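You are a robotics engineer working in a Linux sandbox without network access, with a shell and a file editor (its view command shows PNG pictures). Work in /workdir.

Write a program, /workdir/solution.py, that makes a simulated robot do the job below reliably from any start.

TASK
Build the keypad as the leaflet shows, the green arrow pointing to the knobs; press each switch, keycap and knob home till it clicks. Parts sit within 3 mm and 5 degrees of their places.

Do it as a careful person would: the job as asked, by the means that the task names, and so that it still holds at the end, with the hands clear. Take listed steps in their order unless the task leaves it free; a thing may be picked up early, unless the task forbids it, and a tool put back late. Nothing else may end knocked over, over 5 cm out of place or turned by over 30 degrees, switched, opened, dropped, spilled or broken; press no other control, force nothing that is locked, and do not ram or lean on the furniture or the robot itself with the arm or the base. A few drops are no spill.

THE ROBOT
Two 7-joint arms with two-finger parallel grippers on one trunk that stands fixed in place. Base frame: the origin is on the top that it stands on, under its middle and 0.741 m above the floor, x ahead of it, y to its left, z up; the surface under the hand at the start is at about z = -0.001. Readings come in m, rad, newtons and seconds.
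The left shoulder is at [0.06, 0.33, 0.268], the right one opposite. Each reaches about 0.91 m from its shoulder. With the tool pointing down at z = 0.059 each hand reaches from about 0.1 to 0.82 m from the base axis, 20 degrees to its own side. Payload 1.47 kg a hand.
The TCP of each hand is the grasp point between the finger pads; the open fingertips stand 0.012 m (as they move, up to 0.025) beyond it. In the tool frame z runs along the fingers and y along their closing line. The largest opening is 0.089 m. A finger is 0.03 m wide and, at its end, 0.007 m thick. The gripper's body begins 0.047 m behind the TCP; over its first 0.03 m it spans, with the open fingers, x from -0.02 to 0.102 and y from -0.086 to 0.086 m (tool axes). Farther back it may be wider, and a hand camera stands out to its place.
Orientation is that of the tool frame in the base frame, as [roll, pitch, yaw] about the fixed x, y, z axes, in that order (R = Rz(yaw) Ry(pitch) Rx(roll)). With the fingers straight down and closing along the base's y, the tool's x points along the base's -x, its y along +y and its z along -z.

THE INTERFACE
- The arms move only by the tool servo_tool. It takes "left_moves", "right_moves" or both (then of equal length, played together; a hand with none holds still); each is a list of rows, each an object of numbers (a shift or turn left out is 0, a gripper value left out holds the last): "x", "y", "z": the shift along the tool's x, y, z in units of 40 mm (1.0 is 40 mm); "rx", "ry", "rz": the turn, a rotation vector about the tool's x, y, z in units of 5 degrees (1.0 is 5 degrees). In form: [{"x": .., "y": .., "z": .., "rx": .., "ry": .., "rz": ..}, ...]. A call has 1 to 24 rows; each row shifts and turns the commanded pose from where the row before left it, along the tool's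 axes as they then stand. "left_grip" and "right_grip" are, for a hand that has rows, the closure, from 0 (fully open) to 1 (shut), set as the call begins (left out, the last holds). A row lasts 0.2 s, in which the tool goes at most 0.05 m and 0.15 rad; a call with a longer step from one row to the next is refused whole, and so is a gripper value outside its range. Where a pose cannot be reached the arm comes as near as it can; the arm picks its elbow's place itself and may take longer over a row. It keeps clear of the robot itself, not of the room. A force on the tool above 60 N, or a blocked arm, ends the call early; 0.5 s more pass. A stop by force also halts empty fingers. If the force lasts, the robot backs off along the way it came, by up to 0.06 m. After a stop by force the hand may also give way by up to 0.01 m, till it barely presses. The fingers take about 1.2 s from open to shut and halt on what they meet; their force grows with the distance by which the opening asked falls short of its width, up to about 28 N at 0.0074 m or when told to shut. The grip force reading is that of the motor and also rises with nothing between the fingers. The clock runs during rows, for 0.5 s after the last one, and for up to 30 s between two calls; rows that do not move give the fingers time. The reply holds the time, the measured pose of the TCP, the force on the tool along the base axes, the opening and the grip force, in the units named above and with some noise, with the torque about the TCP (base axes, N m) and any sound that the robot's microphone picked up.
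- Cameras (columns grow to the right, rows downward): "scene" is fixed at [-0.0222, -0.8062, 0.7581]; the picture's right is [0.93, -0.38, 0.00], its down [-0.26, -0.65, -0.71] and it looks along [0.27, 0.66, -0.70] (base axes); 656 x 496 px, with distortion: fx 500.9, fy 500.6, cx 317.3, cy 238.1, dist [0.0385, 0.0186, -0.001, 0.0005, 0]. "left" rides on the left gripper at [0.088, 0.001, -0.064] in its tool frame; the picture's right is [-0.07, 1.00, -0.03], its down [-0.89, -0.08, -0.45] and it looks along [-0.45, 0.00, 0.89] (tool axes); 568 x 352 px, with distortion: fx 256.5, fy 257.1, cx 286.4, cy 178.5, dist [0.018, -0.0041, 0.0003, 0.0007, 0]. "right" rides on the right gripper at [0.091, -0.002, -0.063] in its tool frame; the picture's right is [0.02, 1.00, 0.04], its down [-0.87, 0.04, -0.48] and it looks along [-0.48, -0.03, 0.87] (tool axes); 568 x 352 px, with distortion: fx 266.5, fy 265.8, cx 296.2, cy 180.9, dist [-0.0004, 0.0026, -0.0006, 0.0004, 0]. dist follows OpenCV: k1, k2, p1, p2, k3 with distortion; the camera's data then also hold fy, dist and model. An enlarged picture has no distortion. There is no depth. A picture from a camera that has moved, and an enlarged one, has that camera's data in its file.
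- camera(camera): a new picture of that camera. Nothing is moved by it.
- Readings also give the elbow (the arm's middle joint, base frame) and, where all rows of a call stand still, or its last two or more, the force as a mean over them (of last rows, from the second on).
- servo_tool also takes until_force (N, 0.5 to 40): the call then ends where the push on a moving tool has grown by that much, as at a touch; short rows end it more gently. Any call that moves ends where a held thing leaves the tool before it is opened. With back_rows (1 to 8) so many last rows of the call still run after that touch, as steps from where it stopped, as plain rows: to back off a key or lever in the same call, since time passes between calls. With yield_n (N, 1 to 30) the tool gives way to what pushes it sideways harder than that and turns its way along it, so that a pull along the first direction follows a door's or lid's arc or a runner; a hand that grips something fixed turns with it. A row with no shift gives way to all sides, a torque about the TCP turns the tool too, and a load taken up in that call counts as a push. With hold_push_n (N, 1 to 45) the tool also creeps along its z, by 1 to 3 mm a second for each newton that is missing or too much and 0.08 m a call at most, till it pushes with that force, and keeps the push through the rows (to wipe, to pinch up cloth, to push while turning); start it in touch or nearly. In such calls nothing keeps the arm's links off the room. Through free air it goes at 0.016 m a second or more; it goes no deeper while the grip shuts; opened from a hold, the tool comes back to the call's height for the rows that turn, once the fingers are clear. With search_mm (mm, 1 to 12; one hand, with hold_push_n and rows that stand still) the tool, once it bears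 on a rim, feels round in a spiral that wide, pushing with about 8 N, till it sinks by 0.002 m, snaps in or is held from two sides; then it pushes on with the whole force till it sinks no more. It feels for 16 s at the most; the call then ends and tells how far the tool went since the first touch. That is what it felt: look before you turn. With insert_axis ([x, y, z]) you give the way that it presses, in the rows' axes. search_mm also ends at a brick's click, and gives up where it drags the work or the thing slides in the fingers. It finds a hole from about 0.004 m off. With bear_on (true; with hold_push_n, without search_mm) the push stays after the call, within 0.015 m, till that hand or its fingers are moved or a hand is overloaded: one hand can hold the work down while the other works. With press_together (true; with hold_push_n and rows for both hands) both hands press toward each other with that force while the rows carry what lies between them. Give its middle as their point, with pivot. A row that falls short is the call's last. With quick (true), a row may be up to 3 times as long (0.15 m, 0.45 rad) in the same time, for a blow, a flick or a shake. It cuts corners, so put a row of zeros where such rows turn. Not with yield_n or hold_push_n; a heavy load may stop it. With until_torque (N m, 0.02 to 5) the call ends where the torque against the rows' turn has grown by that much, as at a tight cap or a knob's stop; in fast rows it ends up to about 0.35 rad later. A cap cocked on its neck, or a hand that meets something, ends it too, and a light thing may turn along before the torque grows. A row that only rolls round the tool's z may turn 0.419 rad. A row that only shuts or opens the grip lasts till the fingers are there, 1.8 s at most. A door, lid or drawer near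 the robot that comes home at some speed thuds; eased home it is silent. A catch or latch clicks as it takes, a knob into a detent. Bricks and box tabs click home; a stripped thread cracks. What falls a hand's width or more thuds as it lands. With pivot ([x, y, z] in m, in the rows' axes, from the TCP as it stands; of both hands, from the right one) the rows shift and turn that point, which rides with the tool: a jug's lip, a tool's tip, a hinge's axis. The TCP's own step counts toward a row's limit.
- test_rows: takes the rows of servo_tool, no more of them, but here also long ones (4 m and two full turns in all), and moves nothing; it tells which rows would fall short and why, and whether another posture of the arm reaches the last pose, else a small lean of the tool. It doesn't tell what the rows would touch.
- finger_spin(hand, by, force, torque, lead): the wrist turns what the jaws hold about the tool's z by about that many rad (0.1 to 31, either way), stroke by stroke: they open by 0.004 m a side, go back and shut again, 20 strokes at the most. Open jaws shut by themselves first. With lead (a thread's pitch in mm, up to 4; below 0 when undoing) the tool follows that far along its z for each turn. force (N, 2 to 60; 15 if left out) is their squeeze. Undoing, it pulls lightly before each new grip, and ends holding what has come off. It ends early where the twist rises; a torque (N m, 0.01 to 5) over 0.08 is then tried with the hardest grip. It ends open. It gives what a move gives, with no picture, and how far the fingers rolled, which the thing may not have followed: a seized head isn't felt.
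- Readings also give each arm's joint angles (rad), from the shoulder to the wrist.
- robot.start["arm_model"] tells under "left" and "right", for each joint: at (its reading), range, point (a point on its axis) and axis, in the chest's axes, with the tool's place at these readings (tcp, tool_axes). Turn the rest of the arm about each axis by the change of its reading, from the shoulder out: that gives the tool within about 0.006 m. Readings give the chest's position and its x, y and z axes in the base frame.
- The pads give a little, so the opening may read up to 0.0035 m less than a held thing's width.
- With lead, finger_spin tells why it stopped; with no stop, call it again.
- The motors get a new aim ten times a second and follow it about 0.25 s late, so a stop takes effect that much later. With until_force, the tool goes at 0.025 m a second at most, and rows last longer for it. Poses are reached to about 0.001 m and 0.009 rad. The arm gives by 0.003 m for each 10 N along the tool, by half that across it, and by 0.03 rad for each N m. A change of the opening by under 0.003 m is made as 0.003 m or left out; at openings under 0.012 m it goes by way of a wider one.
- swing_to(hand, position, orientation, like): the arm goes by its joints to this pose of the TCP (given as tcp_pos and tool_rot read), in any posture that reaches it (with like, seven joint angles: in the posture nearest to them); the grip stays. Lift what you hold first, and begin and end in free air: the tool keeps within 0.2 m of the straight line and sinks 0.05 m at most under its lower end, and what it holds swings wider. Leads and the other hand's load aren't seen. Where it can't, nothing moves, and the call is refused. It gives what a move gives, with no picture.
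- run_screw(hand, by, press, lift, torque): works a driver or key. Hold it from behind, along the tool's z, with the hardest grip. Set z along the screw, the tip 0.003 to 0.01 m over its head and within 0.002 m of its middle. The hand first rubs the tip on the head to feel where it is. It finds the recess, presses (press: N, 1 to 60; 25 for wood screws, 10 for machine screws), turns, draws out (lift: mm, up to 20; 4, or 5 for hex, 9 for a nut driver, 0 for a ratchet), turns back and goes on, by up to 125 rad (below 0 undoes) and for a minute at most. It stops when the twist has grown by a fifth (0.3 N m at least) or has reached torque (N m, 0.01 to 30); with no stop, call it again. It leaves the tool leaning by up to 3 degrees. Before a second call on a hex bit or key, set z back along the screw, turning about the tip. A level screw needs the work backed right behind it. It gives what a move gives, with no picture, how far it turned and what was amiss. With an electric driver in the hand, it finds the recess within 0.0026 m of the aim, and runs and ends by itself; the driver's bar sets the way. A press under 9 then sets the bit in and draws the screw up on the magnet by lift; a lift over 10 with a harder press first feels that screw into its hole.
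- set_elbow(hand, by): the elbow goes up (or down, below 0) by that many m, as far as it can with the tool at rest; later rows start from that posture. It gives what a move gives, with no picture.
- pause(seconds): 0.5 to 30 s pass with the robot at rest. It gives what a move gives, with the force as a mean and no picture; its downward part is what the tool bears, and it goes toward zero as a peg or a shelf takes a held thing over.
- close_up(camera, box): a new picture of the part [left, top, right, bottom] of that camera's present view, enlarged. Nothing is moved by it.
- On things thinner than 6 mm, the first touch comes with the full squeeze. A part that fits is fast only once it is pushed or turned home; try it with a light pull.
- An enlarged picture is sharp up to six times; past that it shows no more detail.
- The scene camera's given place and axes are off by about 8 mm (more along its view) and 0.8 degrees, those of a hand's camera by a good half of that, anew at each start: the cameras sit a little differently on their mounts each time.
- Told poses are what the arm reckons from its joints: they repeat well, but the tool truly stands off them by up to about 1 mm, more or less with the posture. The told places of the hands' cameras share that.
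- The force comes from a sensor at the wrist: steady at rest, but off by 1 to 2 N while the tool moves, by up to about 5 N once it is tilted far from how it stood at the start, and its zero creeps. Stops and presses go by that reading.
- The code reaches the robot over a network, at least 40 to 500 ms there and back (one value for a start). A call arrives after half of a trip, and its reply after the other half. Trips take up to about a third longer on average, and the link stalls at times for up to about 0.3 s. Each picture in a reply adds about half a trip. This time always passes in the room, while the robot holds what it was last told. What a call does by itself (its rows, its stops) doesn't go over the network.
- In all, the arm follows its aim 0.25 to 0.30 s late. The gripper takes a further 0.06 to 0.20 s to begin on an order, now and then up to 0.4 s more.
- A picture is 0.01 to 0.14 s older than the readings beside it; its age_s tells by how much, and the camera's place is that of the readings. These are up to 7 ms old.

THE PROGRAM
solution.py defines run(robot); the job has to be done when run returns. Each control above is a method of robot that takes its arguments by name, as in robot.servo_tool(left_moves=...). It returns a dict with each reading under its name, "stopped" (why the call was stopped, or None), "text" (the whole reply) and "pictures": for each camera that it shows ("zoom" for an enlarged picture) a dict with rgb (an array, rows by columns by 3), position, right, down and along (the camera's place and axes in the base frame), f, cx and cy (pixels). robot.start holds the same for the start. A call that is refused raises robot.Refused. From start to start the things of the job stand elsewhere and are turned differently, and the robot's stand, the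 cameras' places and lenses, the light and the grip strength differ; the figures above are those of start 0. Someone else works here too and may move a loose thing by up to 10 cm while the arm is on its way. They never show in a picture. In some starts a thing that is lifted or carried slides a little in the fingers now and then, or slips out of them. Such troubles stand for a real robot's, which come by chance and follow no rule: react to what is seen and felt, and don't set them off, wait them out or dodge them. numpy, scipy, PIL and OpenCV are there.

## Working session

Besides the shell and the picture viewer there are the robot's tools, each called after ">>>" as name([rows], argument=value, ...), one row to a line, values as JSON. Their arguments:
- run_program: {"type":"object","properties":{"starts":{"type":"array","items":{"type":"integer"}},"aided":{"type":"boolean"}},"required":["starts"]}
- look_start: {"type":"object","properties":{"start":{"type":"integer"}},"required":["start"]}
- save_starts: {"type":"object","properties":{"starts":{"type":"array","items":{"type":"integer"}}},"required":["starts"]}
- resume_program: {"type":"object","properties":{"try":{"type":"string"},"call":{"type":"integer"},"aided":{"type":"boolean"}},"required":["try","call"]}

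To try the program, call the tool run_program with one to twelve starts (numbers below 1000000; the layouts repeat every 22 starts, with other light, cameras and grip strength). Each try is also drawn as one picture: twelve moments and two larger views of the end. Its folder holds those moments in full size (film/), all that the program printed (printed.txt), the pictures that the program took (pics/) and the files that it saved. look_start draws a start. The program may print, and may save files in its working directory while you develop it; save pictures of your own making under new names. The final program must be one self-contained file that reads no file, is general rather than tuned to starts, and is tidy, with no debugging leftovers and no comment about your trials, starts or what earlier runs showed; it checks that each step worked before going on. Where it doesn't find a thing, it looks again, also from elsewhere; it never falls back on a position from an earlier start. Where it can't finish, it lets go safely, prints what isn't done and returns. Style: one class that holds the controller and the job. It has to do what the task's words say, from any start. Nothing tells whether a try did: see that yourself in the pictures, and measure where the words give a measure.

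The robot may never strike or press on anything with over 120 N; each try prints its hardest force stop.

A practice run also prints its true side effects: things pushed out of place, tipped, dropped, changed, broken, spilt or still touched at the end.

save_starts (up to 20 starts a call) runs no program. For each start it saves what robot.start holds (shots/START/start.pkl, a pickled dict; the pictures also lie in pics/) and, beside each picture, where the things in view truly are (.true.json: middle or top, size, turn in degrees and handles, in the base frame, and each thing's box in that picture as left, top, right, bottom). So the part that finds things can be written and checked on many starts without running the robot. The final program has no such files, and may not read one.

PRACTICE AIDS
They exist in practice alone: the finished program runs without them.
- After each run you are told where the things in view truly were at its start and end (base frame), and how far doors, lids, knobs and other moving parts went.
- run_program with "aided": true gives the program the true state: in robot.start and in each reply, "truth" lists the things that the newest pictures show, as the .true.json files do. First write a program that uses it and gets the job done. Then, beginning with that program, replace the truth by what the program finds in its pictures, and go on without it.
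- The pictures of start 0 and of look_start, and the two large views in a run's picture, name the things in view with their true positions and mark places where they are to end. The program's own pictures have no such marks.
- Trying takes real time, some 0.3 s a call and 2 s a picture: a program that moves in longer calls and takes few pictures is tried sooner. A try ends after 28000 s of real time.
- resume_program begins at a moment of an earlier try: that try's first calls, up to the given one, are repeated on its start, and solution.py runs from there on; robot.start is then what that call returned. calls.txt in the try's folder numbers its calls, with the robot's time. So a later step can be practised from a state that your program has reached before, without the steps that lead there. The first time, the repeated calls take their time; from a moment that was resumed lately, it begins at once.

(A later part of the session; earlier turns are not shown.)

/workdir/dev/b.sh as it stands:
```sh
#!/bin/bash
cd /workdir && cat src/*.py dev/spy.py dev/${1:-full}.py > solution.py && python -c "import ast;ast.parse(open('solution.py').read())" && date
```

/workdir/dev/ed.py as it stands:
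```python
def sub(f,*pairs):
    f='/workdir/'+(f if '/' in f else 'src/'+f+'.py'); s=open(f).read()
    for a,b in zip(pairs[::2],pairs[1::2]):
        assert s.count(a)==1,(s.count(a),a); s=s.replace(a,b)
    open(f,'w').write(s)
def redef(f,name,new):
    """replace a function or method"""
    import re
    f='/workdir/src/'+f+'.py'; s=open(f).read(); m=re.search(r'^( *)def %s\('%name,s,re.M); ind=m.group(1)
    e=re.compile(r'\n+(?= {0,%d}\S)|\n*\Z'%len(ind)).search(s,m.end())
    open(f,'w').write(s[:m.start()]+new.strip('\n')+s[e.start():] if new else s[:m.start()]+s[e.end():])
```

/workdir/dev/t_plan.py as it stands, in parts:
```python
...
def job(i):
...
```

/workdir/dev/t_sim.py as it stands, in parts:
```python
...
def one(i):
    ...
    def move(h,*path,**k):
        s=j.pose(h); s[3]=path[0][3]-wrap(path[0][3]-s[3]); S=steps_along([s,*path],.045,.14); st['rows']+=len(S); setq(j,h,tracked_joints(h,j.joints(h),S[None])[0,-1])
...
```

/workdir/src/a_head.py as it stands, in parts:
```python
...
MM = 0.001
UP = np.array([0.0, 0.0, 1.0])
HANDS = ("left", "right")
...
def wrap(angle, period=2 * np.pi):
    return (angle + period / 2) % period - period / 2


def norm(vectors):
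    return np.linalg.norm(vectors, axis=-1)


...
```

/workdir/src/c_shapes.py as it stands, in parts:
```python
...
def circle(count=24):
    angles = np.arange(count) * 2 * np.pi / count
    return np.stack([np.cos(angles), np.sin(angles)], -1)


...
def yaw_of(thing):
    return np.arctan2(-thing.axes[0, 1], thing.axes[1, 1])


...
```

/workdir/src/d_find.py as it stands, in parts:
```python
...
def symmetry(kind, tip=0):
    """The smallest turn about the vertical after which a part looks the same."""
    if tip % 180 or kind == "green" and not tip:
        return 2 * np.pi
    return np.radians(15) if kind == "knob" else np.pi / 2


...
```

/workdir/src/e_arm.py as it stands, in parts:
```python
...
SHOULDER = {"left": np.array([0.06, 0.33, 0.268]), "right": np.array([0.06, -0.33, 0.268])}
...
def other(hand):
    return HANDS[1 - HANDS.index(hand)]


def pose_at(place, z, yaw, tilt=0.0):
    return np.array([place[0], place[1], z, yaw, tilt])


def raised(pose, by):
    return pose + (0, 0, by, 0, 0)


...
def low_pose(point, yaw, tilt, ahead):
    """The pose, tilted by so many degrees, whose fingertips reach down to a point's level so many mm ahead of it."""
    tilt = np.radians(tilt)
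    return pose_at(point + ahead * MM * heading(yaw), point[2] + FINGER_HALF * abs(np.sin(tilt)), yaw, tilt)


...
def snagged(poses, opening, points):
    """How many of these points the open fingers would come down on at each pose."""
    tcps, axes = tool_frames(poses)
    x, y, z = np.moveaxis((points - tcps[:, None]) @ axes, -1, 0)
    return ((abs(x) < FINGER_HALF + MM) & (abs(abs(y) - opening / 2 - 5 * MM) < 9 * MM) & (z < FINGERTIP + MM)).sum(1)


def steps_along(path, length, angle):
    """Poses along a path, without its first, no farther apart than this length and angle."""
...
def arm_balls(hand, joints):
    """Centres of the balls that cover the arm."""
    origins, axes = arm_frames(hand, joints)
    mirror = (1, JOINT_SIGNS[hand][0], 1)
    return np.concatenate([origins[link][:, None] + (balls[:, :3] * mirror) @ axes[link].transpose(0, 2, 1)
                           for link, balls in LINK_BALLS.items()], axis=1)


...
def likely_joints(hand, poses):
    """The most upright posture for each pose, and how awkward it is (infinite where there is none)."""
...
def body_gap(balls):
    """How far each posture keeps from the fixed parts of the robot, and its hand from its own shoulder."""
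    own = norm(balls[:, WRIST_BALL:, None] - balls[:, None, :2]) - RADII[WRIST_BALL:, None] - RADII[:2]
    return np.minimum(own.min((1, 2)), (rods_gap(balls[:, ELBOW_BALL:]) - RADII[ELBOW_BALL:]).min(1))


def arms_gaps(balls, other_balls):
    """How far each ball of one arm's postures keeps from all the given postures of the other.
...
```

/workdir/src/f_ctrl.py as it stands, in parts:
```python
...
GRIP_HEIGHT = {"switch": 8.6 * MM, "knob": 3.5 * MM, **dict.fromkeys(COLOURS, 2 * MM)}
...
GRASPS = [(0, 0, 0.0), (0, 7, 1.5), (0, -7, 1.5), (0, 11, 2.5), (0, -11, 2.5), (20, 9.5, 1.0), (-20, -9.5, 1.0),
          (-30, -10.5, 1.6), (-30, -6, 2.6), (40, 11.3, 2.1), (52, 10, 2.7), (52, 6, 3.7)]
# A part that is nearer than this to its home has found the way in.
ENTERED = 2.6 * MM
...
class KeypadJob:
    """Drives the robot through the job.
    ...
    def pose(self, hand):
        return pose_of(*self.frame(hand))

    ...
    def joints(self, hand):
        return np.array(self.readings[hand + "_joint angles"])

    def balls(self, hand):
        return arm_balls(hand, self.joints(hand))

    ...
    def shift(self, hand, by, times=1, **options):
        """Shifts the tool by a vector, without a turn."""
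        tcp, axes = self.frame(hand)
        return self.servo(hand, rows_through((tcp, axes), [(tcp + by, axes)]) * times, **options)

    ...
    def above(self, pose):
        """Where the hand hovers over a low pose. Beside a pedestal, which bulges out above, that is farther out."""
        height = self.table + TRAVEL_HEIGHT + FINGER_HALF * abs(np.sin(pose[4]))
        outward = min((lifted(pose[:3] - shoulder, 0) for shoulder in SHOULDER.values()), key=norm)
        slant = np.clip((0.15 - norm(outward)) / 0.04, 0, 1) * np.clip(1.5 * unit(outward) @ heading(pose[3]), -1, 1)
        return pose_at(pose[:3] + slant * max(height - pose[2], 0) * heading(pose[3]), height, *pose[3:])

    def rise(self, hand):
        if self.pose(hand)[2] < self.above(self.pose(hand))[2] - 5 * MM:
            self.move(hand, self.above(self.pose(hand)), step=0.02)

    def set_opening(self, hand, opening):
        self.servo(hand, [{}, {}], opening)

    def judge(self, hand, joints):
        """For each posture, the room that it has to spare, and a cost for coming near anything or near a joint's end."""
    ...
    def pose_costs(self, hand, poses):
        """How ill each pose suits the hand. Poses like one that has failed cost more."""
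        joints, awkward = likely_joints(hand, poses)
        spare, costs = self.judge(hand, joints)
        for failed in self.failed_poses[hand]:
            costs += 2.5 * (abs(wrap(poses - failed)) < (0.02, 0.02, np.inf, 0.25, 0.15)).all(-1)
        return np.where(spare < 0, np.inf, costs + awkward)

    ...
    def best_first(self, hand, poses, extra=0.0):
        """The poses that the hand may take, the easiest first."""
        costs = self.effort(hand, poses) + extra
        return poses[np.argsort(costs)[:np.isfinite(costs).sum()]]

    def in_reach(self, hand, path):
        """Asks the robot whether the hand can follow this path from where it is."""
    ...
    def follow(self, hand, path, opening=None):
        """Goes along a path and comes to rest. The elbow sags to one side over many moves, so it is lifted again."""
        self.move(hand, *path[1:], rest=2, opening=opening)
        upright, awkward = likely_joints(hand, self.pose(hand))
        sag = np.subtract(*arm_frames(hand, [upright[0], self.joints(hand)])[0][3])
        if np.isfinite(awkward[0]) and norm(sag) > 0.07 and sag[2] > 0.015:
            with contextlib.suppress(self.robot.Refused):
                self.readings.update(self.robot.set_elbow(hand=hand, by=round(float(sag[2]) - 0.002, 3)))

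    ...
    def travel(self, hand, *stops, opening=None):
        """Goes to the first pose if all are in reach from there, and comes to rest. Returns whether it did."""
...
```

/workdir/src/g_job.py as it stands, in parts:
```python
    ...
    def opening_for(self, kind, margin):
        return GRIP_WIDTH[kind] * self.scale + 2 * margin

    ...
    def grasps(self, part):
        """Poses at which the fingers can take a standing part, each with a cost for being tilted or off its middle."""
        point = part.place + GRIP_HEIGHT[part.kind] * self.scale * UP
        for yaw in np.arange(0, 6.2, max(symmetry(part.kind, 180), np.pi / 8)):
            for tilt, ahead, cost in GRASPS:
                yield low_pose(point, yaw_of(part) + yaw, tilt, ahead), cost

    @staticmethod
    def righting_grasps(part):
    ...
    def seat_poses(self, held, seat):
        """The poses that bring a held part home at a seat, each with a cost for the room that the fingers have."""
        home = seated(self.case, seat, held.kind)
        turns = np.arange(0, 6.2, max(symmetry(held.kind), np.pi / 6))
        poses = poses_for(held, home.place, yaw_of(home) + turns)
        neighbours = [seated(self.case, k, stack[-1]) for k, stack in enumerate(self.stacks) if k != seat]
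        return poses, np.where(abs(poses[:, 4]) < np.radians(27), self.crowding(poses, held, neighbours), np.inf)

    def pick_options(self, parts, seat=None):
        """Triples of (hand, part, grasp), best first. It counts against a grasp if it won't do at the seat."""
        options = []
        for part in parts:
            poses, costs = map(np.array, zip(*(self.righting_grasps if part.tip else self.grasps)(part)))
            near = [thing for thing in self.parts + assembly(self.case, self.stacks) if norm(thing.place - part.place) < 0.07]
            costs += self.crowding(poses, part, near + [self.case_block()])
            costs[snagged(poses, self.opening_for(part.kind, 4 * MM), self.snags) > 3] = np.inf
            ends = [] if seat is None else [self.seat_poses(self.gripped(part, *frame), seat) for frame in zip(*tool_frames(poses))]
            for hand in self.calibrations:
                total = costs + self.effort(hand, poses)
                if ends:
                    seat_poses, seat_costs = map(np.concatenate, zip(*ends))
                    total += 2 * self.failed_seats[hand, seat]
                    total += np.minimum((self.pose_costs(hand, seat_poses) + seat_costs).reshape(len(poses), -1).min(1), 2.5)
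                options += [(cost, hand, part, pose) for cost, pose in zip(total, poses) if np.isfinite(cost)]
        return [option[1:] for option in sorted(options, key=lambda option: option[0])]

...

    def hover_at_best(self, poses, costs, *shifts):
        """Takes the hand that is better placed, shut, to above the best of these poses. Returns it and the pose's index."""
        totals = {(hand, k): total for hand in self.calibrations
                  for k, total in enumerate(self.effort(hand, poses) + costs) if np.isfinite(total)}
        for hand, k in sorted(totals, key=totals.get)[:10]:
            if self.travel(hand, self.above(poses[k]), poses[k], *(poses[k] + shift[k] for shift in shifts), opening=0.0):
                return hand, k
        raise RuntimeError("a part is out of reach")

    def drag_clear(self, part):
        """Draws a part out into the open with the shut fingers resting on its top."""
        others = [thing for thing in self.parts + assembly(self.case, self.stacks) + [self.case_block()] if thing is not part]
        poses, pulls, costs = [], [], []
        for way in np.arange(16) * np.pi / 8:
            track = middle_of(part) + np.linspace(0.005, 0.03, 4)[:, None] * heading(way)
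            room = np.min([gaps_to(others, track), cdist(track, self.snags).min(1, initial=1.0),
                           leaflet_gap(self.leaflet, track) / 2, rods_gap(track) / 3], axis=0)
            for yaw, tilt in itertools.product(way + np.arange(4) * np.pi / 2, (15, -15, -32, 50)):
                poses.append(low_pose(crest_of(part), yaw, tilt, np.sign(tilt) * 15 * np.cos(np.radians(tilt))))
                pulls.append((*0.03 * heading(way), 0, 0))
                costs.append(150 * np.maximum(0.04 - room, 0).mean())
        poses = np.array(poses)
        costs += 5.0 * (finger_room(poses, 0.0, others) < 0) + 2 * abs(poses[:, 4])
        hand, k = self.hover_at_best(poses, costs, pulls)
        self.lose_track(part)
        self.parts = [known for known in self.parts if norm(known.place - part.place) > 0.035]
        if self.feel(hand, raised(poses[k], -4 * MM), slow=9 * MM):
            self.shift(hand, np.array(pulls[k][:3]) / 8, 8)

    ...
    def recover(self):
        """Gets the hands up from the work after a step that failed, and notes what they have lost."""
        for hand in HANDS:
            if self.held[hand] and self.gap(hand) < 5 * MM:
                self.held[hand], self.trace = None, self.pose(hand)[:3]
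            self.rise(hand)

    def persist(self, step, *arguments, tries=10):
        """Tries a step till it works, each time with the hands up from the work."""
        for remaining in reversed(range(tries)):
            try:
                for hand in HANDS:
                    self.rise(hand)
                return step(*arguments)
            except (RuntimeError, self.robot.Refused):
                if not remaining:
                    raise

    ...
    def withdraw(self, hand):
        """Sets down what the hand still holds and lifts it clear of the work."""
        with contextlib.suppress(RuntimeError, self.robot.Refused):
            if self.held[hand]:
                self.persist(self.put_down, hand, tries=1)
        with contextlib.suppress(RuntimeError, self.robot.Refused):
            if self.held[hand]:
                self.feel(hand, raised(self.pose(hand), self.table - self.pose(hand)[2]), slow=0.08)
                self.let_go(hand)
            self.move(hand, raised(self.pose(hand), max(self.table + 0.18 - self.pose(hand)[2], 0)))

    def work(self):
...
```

View /workdir/view/a.png

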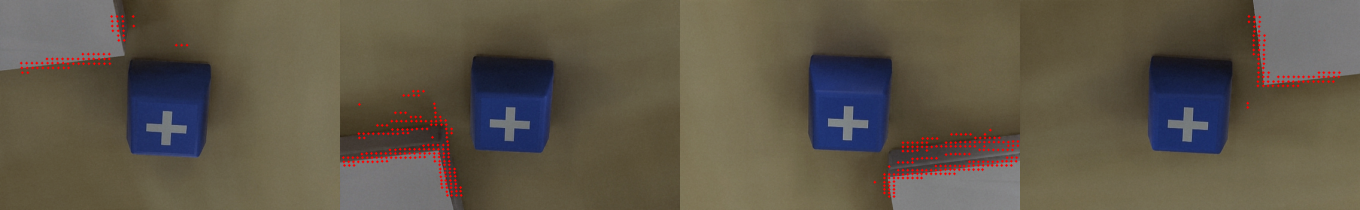

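```bash
cd /workdir && python - <<'E'
exec(open('dev/ed.py').read())
sub('g_job','''            costs[snagged(poses, self.opening_for(part.kind, 4 * MM), self.snags) > 3] = np.inf
''','''            costs += np.minimum(0.08 * snagged(poses, self.opening_for(part.kind, 4 * MM), self.snags), 8)
''',
'''        point = part.place + GRIP_HEIGHT[part.kind] * self.scale * UP
        for yaw in np.arange(0, 6.2, max(symmetry(part.kind, 180), np.pi / 8)):
            for tilt, ahead, cost in GRASPS:
                yield low_pose(point, yaw_of(part) + yaw, tilt, ahead), cost
''','''        for yaw in np.arange(0, 6.2, max(symmetry(part.kind, 180), np.pi / 8)):
            for tilt, ahead, cost in GRASPS:
                height = GRIP_HEIGHT[part.kind] * self.scale if abs(np.radians(tilt)) < MOST_TILT else 2 * MM
                yield low_pose(part.place + height * UP, yaw_of(part) + yaw, tilt, ahead), cost
''',
'abs(poses[:, 4]) < np.radians(27)','abs(poses[:, 4]) < MOST_TILT',
'''        hand, k = self.hover_at_best(poses, costs, pulls)
''','''        ends = poses + pulls
        hand, k = self.hover_at_best(poses, costs, ends, [self.above(end) for end in ends])
''',
'''    def hover_at_best(self, poses, costs, *shifts):
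        """Takes the hand that is better placed, shut, to above the best of these poses. Returns it and the pose's index."""
''','''    def hover_at_best(self, poses, costs, *sequels):
        """Takes the hand that is better placed, shut, to above the best of these poses. Returns it and the pose's index.

        Each sequel lists, for every pose, one more that has to be in reach after it.
        """
''',
'*(poses[k] + shift[k] for shift in shifts)','*(sequel[k] for sequel in sequels)',
'''                for hand in HANDS:
                    self.rise(hand)
''','''                for hand in HANDS:
                    self.get_clear(hand)
''','tries=10','tries=16',
'''            self.move(hand, raised(self.pose(hand), max(self.table + 0.18 - self.pose(hand)[2], 0)))
''','''            self.get_clear(hand)
            if self.walls and self.pose(hand)[2] < self.table + 0.15:
                self.travel(hand, pose_at(self.pose(hand), self.table + 0.18, self.pose(hand)[3]))
''')
redef('g_job','recover','')
sub('f_ctrl','''# A part that is nearer''','''# A part that is taken with more tilt than this is set down elsewhere and taken anew.
MOST_TILT = np.radians(27)
# A part that is nearer''',
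'''    def set_opening(self''','''    def get_clear(self, hand):
        """Lifts a hand that a failed step has left low, aslant if the robot itself is in the way."""
        start = self.pose(hand)
        over = self.above(start)
        if start[2] < over[2] - 5 * MM:
            goals = [over, *self.best_first(hand, over + np.pad(0.04 * circle(8), [(0, 0), (0, 3)]))]
            self.move(hand, next((goal for goal in goals if self.in_reach(hand, np.linspace(start, goal, 5))), over), step=0.02)

    def set_opening(self''')
E
cat > /tmp/v.py <<'E'
__name__='x'; exec(open('dev/t_plan.py').read())
for i in (5,7,12,13,14,15,17,19):
    j=job(i)
    for p in j.parts:
        if min(norm((p.place-SHOULDER[h])[:2]) for h in HANDS)<.121 or norm(p.place[:2])<.1:
            o=j.pick_options([p],None)
            print(i,p.kind,p.place[:2],len(o),' '.join('%s y%d t%d g%.0f/%.0f;'%(h[0],np.degrees(wrap(q[3])),round(np.degrees(q[4])),*body_gap(arm_balls(h,likely_joints(h,np.array([q,(q+j.above(q))/2]))[0]))*1000) for h,_,q in o[:5]))
E
python /tmp/v.py; (python dev/t_sim.py 0 1 2 3 4 5 6 7 8 9 10 > /tmp/s1 2>&1 &  python dev/t_sim.py 11 12 13 14 15 16 17 18 19 20 21 > /tmp/s2 2>&1; wait); cat /tmp/s1 /tmp/s2
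```

```text
5 switch [0.138 0.251] 25 r y-9 t-20 g5/28; r y-9 t-30 g12/32; r y170 t40 g11/32; l y-9 t-30 g12/32; r y-9 t-30 g16/36;
7 switch [0.138 0.369] 2 l y31 t-30 g-1/21; l y31 t-30 g-5/16;
12 knob [ 0.072 -0.22 ] 78 l y131 t-20 g17/39; l y40 t-20 g8/37; l y63 t-20 g21/46; l y108 t-20 g27/29; l y131 t-30 g24/4;
13 knob [ 0.138 -0.379] 18 r y-33 t-30 g3/26; r y-33 t-30 g-1/21; r y147 t52 g2/25; r y147 t52 g5/29; r y124 t52 g-0/23;
14 white [ 0.132 -0.249] 25 l y-180 t40 g9/21; l y90 t-20 g7/33; r y90 t-30 g12/33; l y-180 t52 g12/24; r y-89 t40 g10/34;
15 switch [0.07  0.233] 8 l y-89 t-30 g18/41; l y-89 t-30 g22/42; r y-89 t-20 g15/35; l y90 t52 g11/18; l y90 t52 g10/16;
15 switch [0.031 0.093] 53 r y85 t0 g7/18; r y85 t-20 g23/22; r y176 t0 g3/15; r y176 t20 g10/16; r y-3 t0 g3/15;
15 knob [ 0.066 -0.06 ] 148 l y-68 t0 g12/16; l y-45 t0 g9/20; l y-23 t0 g5/14; r y-45 t0 g9/20; r y-68 t0 g12/16;
17 black [ 0.158 -0.344] 13 l y9 t-30 g6/27; l y9 t-30 g2/22; l y9 t-20 g-3/22; r y9 t-30 g6/27; r y9 t-30 g2/22;
19 purple [ 0.094 -0.215] 26 l y-162 t20 g5/18; l y18 t-30 g13/31; l y18 t-20 g5/27; r y108 t-30 g32/24; l y108 t0 g3/26;
0 l l l l l l r l l lt-20 l l rHANDOVER lt20 lt20 {'rows': 512, 'elbow': 2} 10s
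1 r r r r r r l r r r rt-20 r r r l {'rows': 346, 'elbow': 2} 7s
2 r r r r r r l l r r l l l l r {'rows': 435, 'elbow': 6} 8s
3 r r r r l l r r r l l l r r r {'rows': 314, 'elbow': 3} 7s
4 l l l l r r r r l l r r r r l {'rows': 329, 'elbow': 1} 7s
5 r r r l l r rt-20 r l l r l l r r {'rows': 426, 'elbow': 4} 7s
6 r r r l l l! l r r r l r l l l {'rows': 484, 'elbow': 3} 8s
7 r r r r r rt-20! lHANDOVER r r r r l l r l {'rows': 440, 'elbow': 6} 8s
8 r r r r l r! l l l r r l l l l {'rows': 436, 'elbow': 2} 8s
9 l l l l r rt20 lt-20 l l r r l lt20 l l {'rows': 590, 'elbow': 5} 8s
10 l l l l r! r rt-20 l l NONE:green[0.222 0.102] l l l lt-20!!! r {'rows': 411, 'elbow': 3} 12s
11 l l r r r r lt-20 l l l r l l l l {'rows': 436, 'elbow': 2} 8s
12 l l l l r r r l l l rt-20 l l l lt-20 {'rows': 437, 'elbow': 3} 8s
13 l l l l l r l r l r l r lt-20! r l rHANDOVER {'rows': 447} 9s
14 l l l l l r r l l l l l lt-20 l l {'rows': 416, 'elbow': 4} 7s
15 l l l r r r lHANDOVER r r l r rt-20 l l l {'rows': 373, 'elbow': 4} 8s
16 r r r l l l r r l l l l lt-20 l r {'rows': 359, 'elbow': 1} 7s
17 l l l l r r r l l l r l l lt-20 l {'rows': 416, 'elbow': 1} 8s
18 r r r r r!!! r r l r l l l l l {'rows': 414, 'elbow': 2} 8s
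19 l l l l l l l l r l l lt-20 l l l {'rows': 397, 'elbow': 3} 7s
20 r r r l l r r l r r r r r l r {'rows': 428, 'elbow': 4} 8s
21 r r r r r l! l l l l r l l l l {'rows': 297, 'elbow': 2} 7s
```

```bash
cd /workdir && cat > /tmp/v.py <<'E'
import sys; sys.argv=sys.argv[:1]
exec(open('dev/t_sim.py').read())
tr=KeypadJob.travel
def P(p): return np.r_[p[:3]*1000,np.degrees(wrap(p[3:]))].round().tolist()
def travel(j,h,*s,**k):
    o=tr(j,h,*s,**k)
    if not o:
        q=likely_joints(h,np.array(s))[0]
        print('FAIL',h,P(j.pose(h)),'->',P(s[-1]),'cost',j.pose_costs(h,np.array(s)),'other',P(j.pose(other(h))),'apart',arms_gaps(arm_balls(h,q),j.balls(other(h))).min().round(3),'now',arms_gaps(j.balls(h),j.balls(other(h))).min().round(3),j.judge(h,j.joints(h)[None])[0],j.joints(h),q[-1])
    return o
KeypadJob.travel=travel
for i in (10,18,0): print(*one(i))
E
python /tmp/v.py | cut -c1-330
```

```text
FAIL right [190.0, -555.0, 327.0, -180.0, -0.0] -> [127.0, 150.0, 5.0, -135.0, 0.0] cost [2.5 2.5] other [466.0, 221.0, 327.0, 45.0, 0.0] apart 0.109 now 0.435 [0.081] [-1.066 -0.738  0.012  2.306  0.008  1.574  2.084] [ 1.432  0.376  0.     2.187 -0.     0.578 -2.495]
FAIL left [298.0, 93.0, 69.0, -15.0, 0.0] -> [284.0, -9.0, 27.0, -12.0, 0.0] cost [2.5 2.5] other [466.0, -439.0, 327.0, -75.0, 0.0] apart 0.266 now 0.352 [0.094] [ 1.731 -0.36  -0.992  2.68  -0.463  0.72  -5.415] [ 0.986  0.123 -0.     2.48   0.     0.539  0.777]
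FAIL right [466.0, -439.0, 327.0, -75.0, 0.0] -> [222.0, 102.0, -1.0, -84.0, 0.0] cost [2.5 2.5] other [284.0, -9.0, 69.0, 168.0, 0.0] apart -0.108 now 0.265 [0.062] [ 0.562 -0.27  -0.707  1.892 -0.175  1.459  1.202] [ 1.212  0.335 -0.     2.279  0.     0.527  2.678]
FAIL left [284.0, -9.0, 69.0, 168.0, 0.0] -> [222.0, 102.0, -1.0, 96.0, 0.0] cost [2.5   2.696] other [466.0, -439.0, 327.0, -75.0, 0.0] apart 0.317 now 0.265 [0.088] [ 1.999  0.025 -1.011  2.456  0.034  0.672 -8.673] [ 0.953 -0.133  0.     2.924  0.     0.351  2.629]
FAIL left [284.0, -9.0, 69.0, 168.0, 0.0] -> [222.0, 102.0, -1.0, -84.0, 0.0] cost [2.5   2.696] other [466.0, -439.0, 327.0, -75.0, 0.0] apart 0.286 now 0.265 [0.088] [ 1.999  0.025 -1.011  2.456  0.034  0.672 -8.673] [ 0.953 -0.133 -0.     2.924 -0.     0.351 -0.513]
FAIL right [466.0, -439.0, 327.0, -75.0, 0.0] -> [222.0, 102.0, -1.0, 96.0, 0.0] cost [2.5 2.5] other [284.0, -9.0, 69.0, 168.0, 0.0] apart -0.108 now 0.265 [0.062] [ 0.562 -0.27  -0.707  1.892 -0.175  1.459  1.202] [ 1.212  0.335 -0.     2.279  0.     0.527 -0.463]
FAIL right [466.0, -439.0, 327.0, -75.0, 0.0] -> [221.0, 109.0, -1.0, -84.0, 0.0] cost [5. 5.] other [284.0, -9.0, 69.0, 168.0, 0.0] apart -0.114 now 0.265 [0.062] [ 0.562 -0.27  -0.707  1.892 -0.175  1.459  1.202] [ 1.219  0.351 -0.     2.254  0.     0.537  2.685]
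FAIL right [466.0, -439.0, 327.0, -75.0, 0.0] -> [223.0, 93.0, 4.0, -84.0, 20.0] cost [2.783 2.821] other [284.0, -9.0, 69.0, 168.0, 0.0] apart -0.061 now 0.265 [0.062] [ 0.562 -0.27  -0.707  1.892 -0.175  1.459  1.202] [ 1.532  0.524 -0.285  1.948  0.003  1.009  2.725]
FAIL right [466.0, -439.0, 327.0, -75.0, 0.0] -> [221.0, 109.0, -1.0, 96.0, 0.0] cost [5. 5.] other [284.0, -9.0, 69.0, 168.0, 0.0] apart -0.114 now 0.265 [0.062] [ 0.562 -0.27  -0.707  1.892 -0.175  1.459  1.202] [ 1.219  0.351  0.     2.254 -0.     0.537 -0.457]
FAIL left [284.0, -9.0, 69.0, 168.0, 0.0] -> [221.0, 109.0, -1.0, 96.0, 0.0] cost [5.    5.313] other [466.0, -439.0, 327.0, -75.0, 0.0] apart 0.323 now 0.265 [0.088] [ 1.999  0.025 -1.011  2.456  0.034  0.672 -8.673] [ 0.94  -0.153 -0.     2.944 -0.     0.35   2.616]
FAIL right [466.0, -439.0, 327.0, -75.0, 0.0] -> [223.0, 93.0, 4.0, 96.0, -20.0] cost [2.743 2.781] other [284.0, -9.0, 69.0, 168.0, 0.0] apart -0.061 now 0.265 [0.062] [ 0.562 -0.27  -0.707  1.892 -0.175  1.459  1.202] [ 1.532  0.524 -0.285  1.948  0.003  1.009 -0.417]
FAIL left [284.0, -9.0, 69.0, 168.0, 0.0] -> [221.0, 109.0, -1.0, -84.0, 0.0] cost [5.    5.313] other [466.0, -439.0, 327.0, -75.0, 0.0] apart 0.291 now 0.265 [0.088] [ 1.999  0.025 -1.011  2.456  0.034  0.672 -8.673] [ 0.94  -0.153  0.     2.944  0.     0.35  -0.526]
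FAIL left [284.0, -9.0, 69.0, 168.0, 0.0] -> [221.0, 111.0, 4.0, -84.0, -20.0] cost [2.739 2.673] other [466.0, -439.0, 327.0, -75.0, 0.0] apart 0.252 now 0.265 [0.088] [ 1.999  0.025 -1.011  2.456  0.034  0.672 -8.673] [ 0.306  0.055  0.724  2.647 -0.255  0.79  -0.22 ]
FAIL left [284.0, -9.0, 69.0, 168.0, 0.0] -> [221.0, 111.0, 4.0, 96.0, 20.0] cost [2.751 2.795] other [466.0, -439.0, 327.0, -75.0, 0.0] apart 0.252 now 0.265 [0.088] [ 1.999  0.025 -1.011  2.456  0.034  0.672 -8.673] [ 2.354  0.148 -1.284  2.653  0.005  0.768  2.721]
FAIL left [287.0, -55.0, 69.0, 168.0, -0.0] -> [94.0, -209.0, -1.0, 42.0, 0.0] cost [0.    2.981] other [466.0, -439.0, 327.0, -75.0, 0.0] apart -0.01 now 0.231 [0.088] [ 1.08   0.13  -0.043  2.308  0.009  0.703 -2.32 ] [ 1.508  0.53  -0.     1.954  0.     0.657  2.241]
FAIL left [287.0, -55.0, 69.0, 168.0, -0.0] -> [94.0, -209.0, -1.0, 132.0, 0.0] cost [0.    3.418] other [466.0, -439.0, 327.0, -75.0, 0.0] apart -0.01 now 0.231 [0.088] [ 1.08   0.13  -0.043  2.308  0.009  0.703 -2.32 ] [ 1.508  0.53   0.     1.954 -0.     0.657 -2.472]
FAIL left [287.0, -55.0, 69.0, 168.0, -0.0] -> [94.0, -209.0, -1.0, -48.0, 0.0] cost [0.127 3.418] other [466.0, -439.0, 327.0, -75.0, 0.0] apart -0.01 now 0.231 [0.088] [ 1.08   0.13  -0.043  2.308  0.009  0.703 -2.32 ] [ 1.508  0.53   0.     1.954 -0.     0.657  0.67 ]
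10 l l l l r! r rt-20 l l NONE:green[0.222 0.102] l l l lt-20!!! r {'rows': 411, 'elbow': 3} 12s
FAIL right [95.0, 62.0, 64.0, 62.0, 0.0] -> [183.0, 309.0, 0.0, 22.0, 0.0] cost [0.    4.297] other [424.0, 120.0, 322.0, -30.0, 0.0] apart -0.007 now 0.096 [0.053] [ 1.467 -0.011  0.015  2.504  0.     0.649  0.4  ] [ 1.381  0.859 -0.     1.368  0.     0.914  0.997]
FAIL right [95.0, 62.0, 64.0, 62.0, 0.0] -> [189.0, 312.0, 0.0, 22.0, 0.0] cost [0.    5.517] other [424.0, 120.0, 322.0, -30.0, 0.0] apart -0.002 now 0.096 [0.053] [ 1.467 -0.011  0.015  2.504  0.     0.649  0.4  ] [ 1.372  0.874 -0.     1.343  0.     0.925  0.988]
FAIL right [95.0, 62.0, 64.0, 62.0, 0.0] -> [174.0, 305.0, 5.0, 22.0, -20.0] cost [  inf 1.041] other [424.0, 120.0, 322.0, -30.0, 0.0] apart 0.058 now 0.096 [0.053] [ 1.467 -0.011  0.015  2.504  0.     0.649  0.4  ] [ 1.408  1.104 -0.252  0.923  0.501  1.394  0.727]
18 r r r r r!!! r r l r l l l l l {'rows': 414, 'elbow': 2} 8s
FAIL right [295.0, -489.0, 71.0, 47.0, -0.0] -> [99.0, -107.0, 29.0, -72.0, 0.0] cost [3.418 3.797] other [225.0, 44.0, 99.0, -60.0, 0.0] apart 0.057 now 0.221 [0.096] [-0.782 -0.422  0.21   2.865  0.134  0.695 -1.513] [ 1.399 -0.51   0.     3.092  0.     0.56   2.656]
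FAIL left [229.0, -383.0, 76.0, 63.0, -20.0] -> [50.0, -100.0, 34.0, -72.0, -20.0] cost [2.674 2.691] other [270.0, -694.0, 99.0, 60.0, 0.0] apart -0.02 now 0.025 [0.059] [ 1.344  0.865 -0.109  1.224  0.436  0.843  2.125] [1.313 0.405 0.245 2.02  0.006 1.062 0.295]
FAIL left [243.0, -429.0, 76.0, -83.0, 20.0] -> [95.0, -223.0, 32.0, -42.0, 20.0] cost [3.015 3.391] other [424.0, -120.0, 329.0, -30.0, -0.0] apart -0.009 now 0.061 [0.051] [ 1.202  1.011  0.223  1.012 -0.189  0.789 -0.05 ] [ 1.399  0.414  0.166  2.106 -0.728  0.488  1.437]
0 l l l l l l r l l lt-20 l l rHANDOVER lt20 lt20 {'rows': 512, 'elbow': 2} 10s
```

```bash
cd /workdir && python - <<'E'
exec(open('dev/ed.py').read())
sub('f_ctrl','self.move(hand, *path[1:], rest=2, opening=opening)','self.move(hand, *steps_along(path, 1.0, 2.5), rest=2, opening=opening)')
E
(python dev/t_sim.py 0 1 2 3 4 5 6 7 8 9 10 > /tmp/s1 2>&1 &  python dev/t_sim.py 11 12 13 14 15 16 17 18 19 20 21 > /tmp/s2 2>&1; wait); cat /tmp/s1 /tmp/s2 | grep -E "NONE|HANDOVER|!!"; cat dev/t_look.py; python dev/t_look.py 0 1 2 3 4 5 6 7 8 9 10 11 12 13 14 15 16 17 18 19 20 21 2>&1 | cut -c1-200; dev/b.sh full
```

```text
0 l l l l l l r l l lt-20 l l rHANDOVER lt20 lt20 {'rows': 513, 'elbow': 2} 10s
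7 r r r r rt-20! rt-20! lHANDOVER r r r r l l r l {'rows': 483, 'elbow': 2} 8s
9 l l l l r rt20 lt-20 lt-20!!! l r r l lt20 l lt-20!! {'rows': 672, 'elbow': 2} 10s
10 l l l l r! r rt-20 l l r r l l lt-20!!! r {'rows': 525} 10s
13 l l l l l r l r l r l r lt-20! r l rHANDOVER {'rows': 449} 9s
15 l l l r r r lHANDOVER r r l r rt-20 l l l {'rows': 374, 'elbow': 4} 8s
18 r r r r r!!! r r l r l l l l l {'rows': 434, 'elbow': 1} 8s
__name__='x'; exec(open('dev/t_plan.py').read())
def setq(j,h,q):
    o,a=arm_frames(h,q); j.readings.update({h+'_joint angles':q,h+'_tcp_pos':o[6][0],h+'_tool_rot':Rotation.from_matrix(a[6][0]).as_euler('xyz')})
for i in map(int,sys.argv[1:]):
    r=R(); r.start=shot(i); j=KeypadJob(r)
    found=[n for n,v in j.first_views.items() if find_panel(v)]
    j0=job(i%22); P=j0.leaflet.origin+j0.leaflet.axes@PANEL_PLACE if j0 else None
    out=[]
    def move(h,*path,**k):
        s=j.pose(h); s[3]=path[0][3]-wrap(path[0][3]-s[3]); S=steps_along([s,*path],.045,.14); setq(j,h,tracked_joints(h,j.joints(h),S[None])[0,-1])
        v=j.view_from(h,*j.frame(h)); out.append('%s%d/%d%s'%(h[0],np.degrees(j.pose(h)[3]),j.pose(h)[2]*100,'*' if P is not None and in_picture(v,project(v,P),40) else ''))
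    j.move=move; j.in_reach=lambda *a:True; j.look=lambda *a:None
    for _ in j.look_around(): pass
    print(i,found,' '.join(out),flush=True)
0 ['scene', 'right', 'left'] l-149/32* r-150/39* l-104/32 r-105/39* l-59/32 r-60/39* l-14/32* r-15/39* l30/32* r29/39 l75/32* r74/39
1 ['scene', 'right', 'left'] r149/29* r104/29* r59/29 r14/29 r-30/29 r-75/29*
2 ['scene'] l-150/27* r149/37* r104/37 r59/37 r14/37 r-30/37 r-75/37*
3 ['scene', 'right', 'left'] l-149/37* r150/30* l-104/37 r105/30* r60/30 r15/30 r-29/30* r-74/30*
4 ['scene', 'left'] l-149/27* l-104/27 l-59/27 l-14/27 l30/27* l75/27*
5 ['scene'] l-150/36* l-105/36 l-60/36 l-15/36 l29/36 l74/36*
6 ['scene', 'right', 'left'] l-150/31 r150/34* r105/34 r60/34 r15/34 r-29/34* r-74/34*
7 ['right'] l-150/35 r149/33* l-105/35 r104/29* l-60/35 l-15/35 l29/35* l74/35*
8 ['scene', 'right'] l-150/31 r150/35* l-105/31 r105/35 l-60/31 r60/35 l-15/31 r15/35 l29/31* r-29/35* l74/31* r-74/35*
9 ['scene', 'right'] l-149/31 r-149/34* l-104/31 l-59/31 l-14/31* l30/31* l75/31*
10 ['right', 'left'] l-149/35 r149/35* l-104/35 l-59/35 l-14/35 l30/35* l75/35*
11 ['scene', 'left'] l-150/39* l-105/39 l-60/39 l-15/39 l29/39* l74/39*
12 ['scene', 'right', 'left'] l-150/39* r150/29* l-105/39 l-60/39 l-15/39 l29/39* l74/39*
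13 ['scene', 'right', 'left'] l-150/36 l-105/36 l-60/36 l-15/36 l29/36 l74/36*
14 ['right'] l-149/33 r150/32* l-104/33 l-59/33 l-14/33 l30/33 l75/33*
15 ['scene', 'right', 'left'] l-150/35 r149/36* l-105/35 r104/36* l-60/35 r59/36 l-15/35 r14/36* l29/35* r-30/36* l74/35* r-75/36*
16 ['scene', 'right'] l-150/34 r150/36* r105/28*
17 ['scene', 'right'] l-149/32 r150/31* l-104/32 l-59/32 l-14/32 l30/32* l75/32*
18 ['scene', 'right'] l150/30* r149/30* l105/30* r104/30 l60/30* r59/30 l15/30 r14/30 l-29/30 r-30/30* l-74/30 r-75/30*
19 ['scene', 'right', 'left'] l-149/39 l-104/39 l-59/39 l-14/39 l30/39 l75/39*
20 ['scene', 'right'] l-150/37 r150/30* r105/30* r60/30* r15/30* r-29/30* r-74/30
21 ['scene', 'right', 'left'] l-150/39* r150/38* l-105/35 r105/38* r60/38 r15/38 r-29/38 r-74/38
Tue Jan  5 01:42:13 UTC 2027
```

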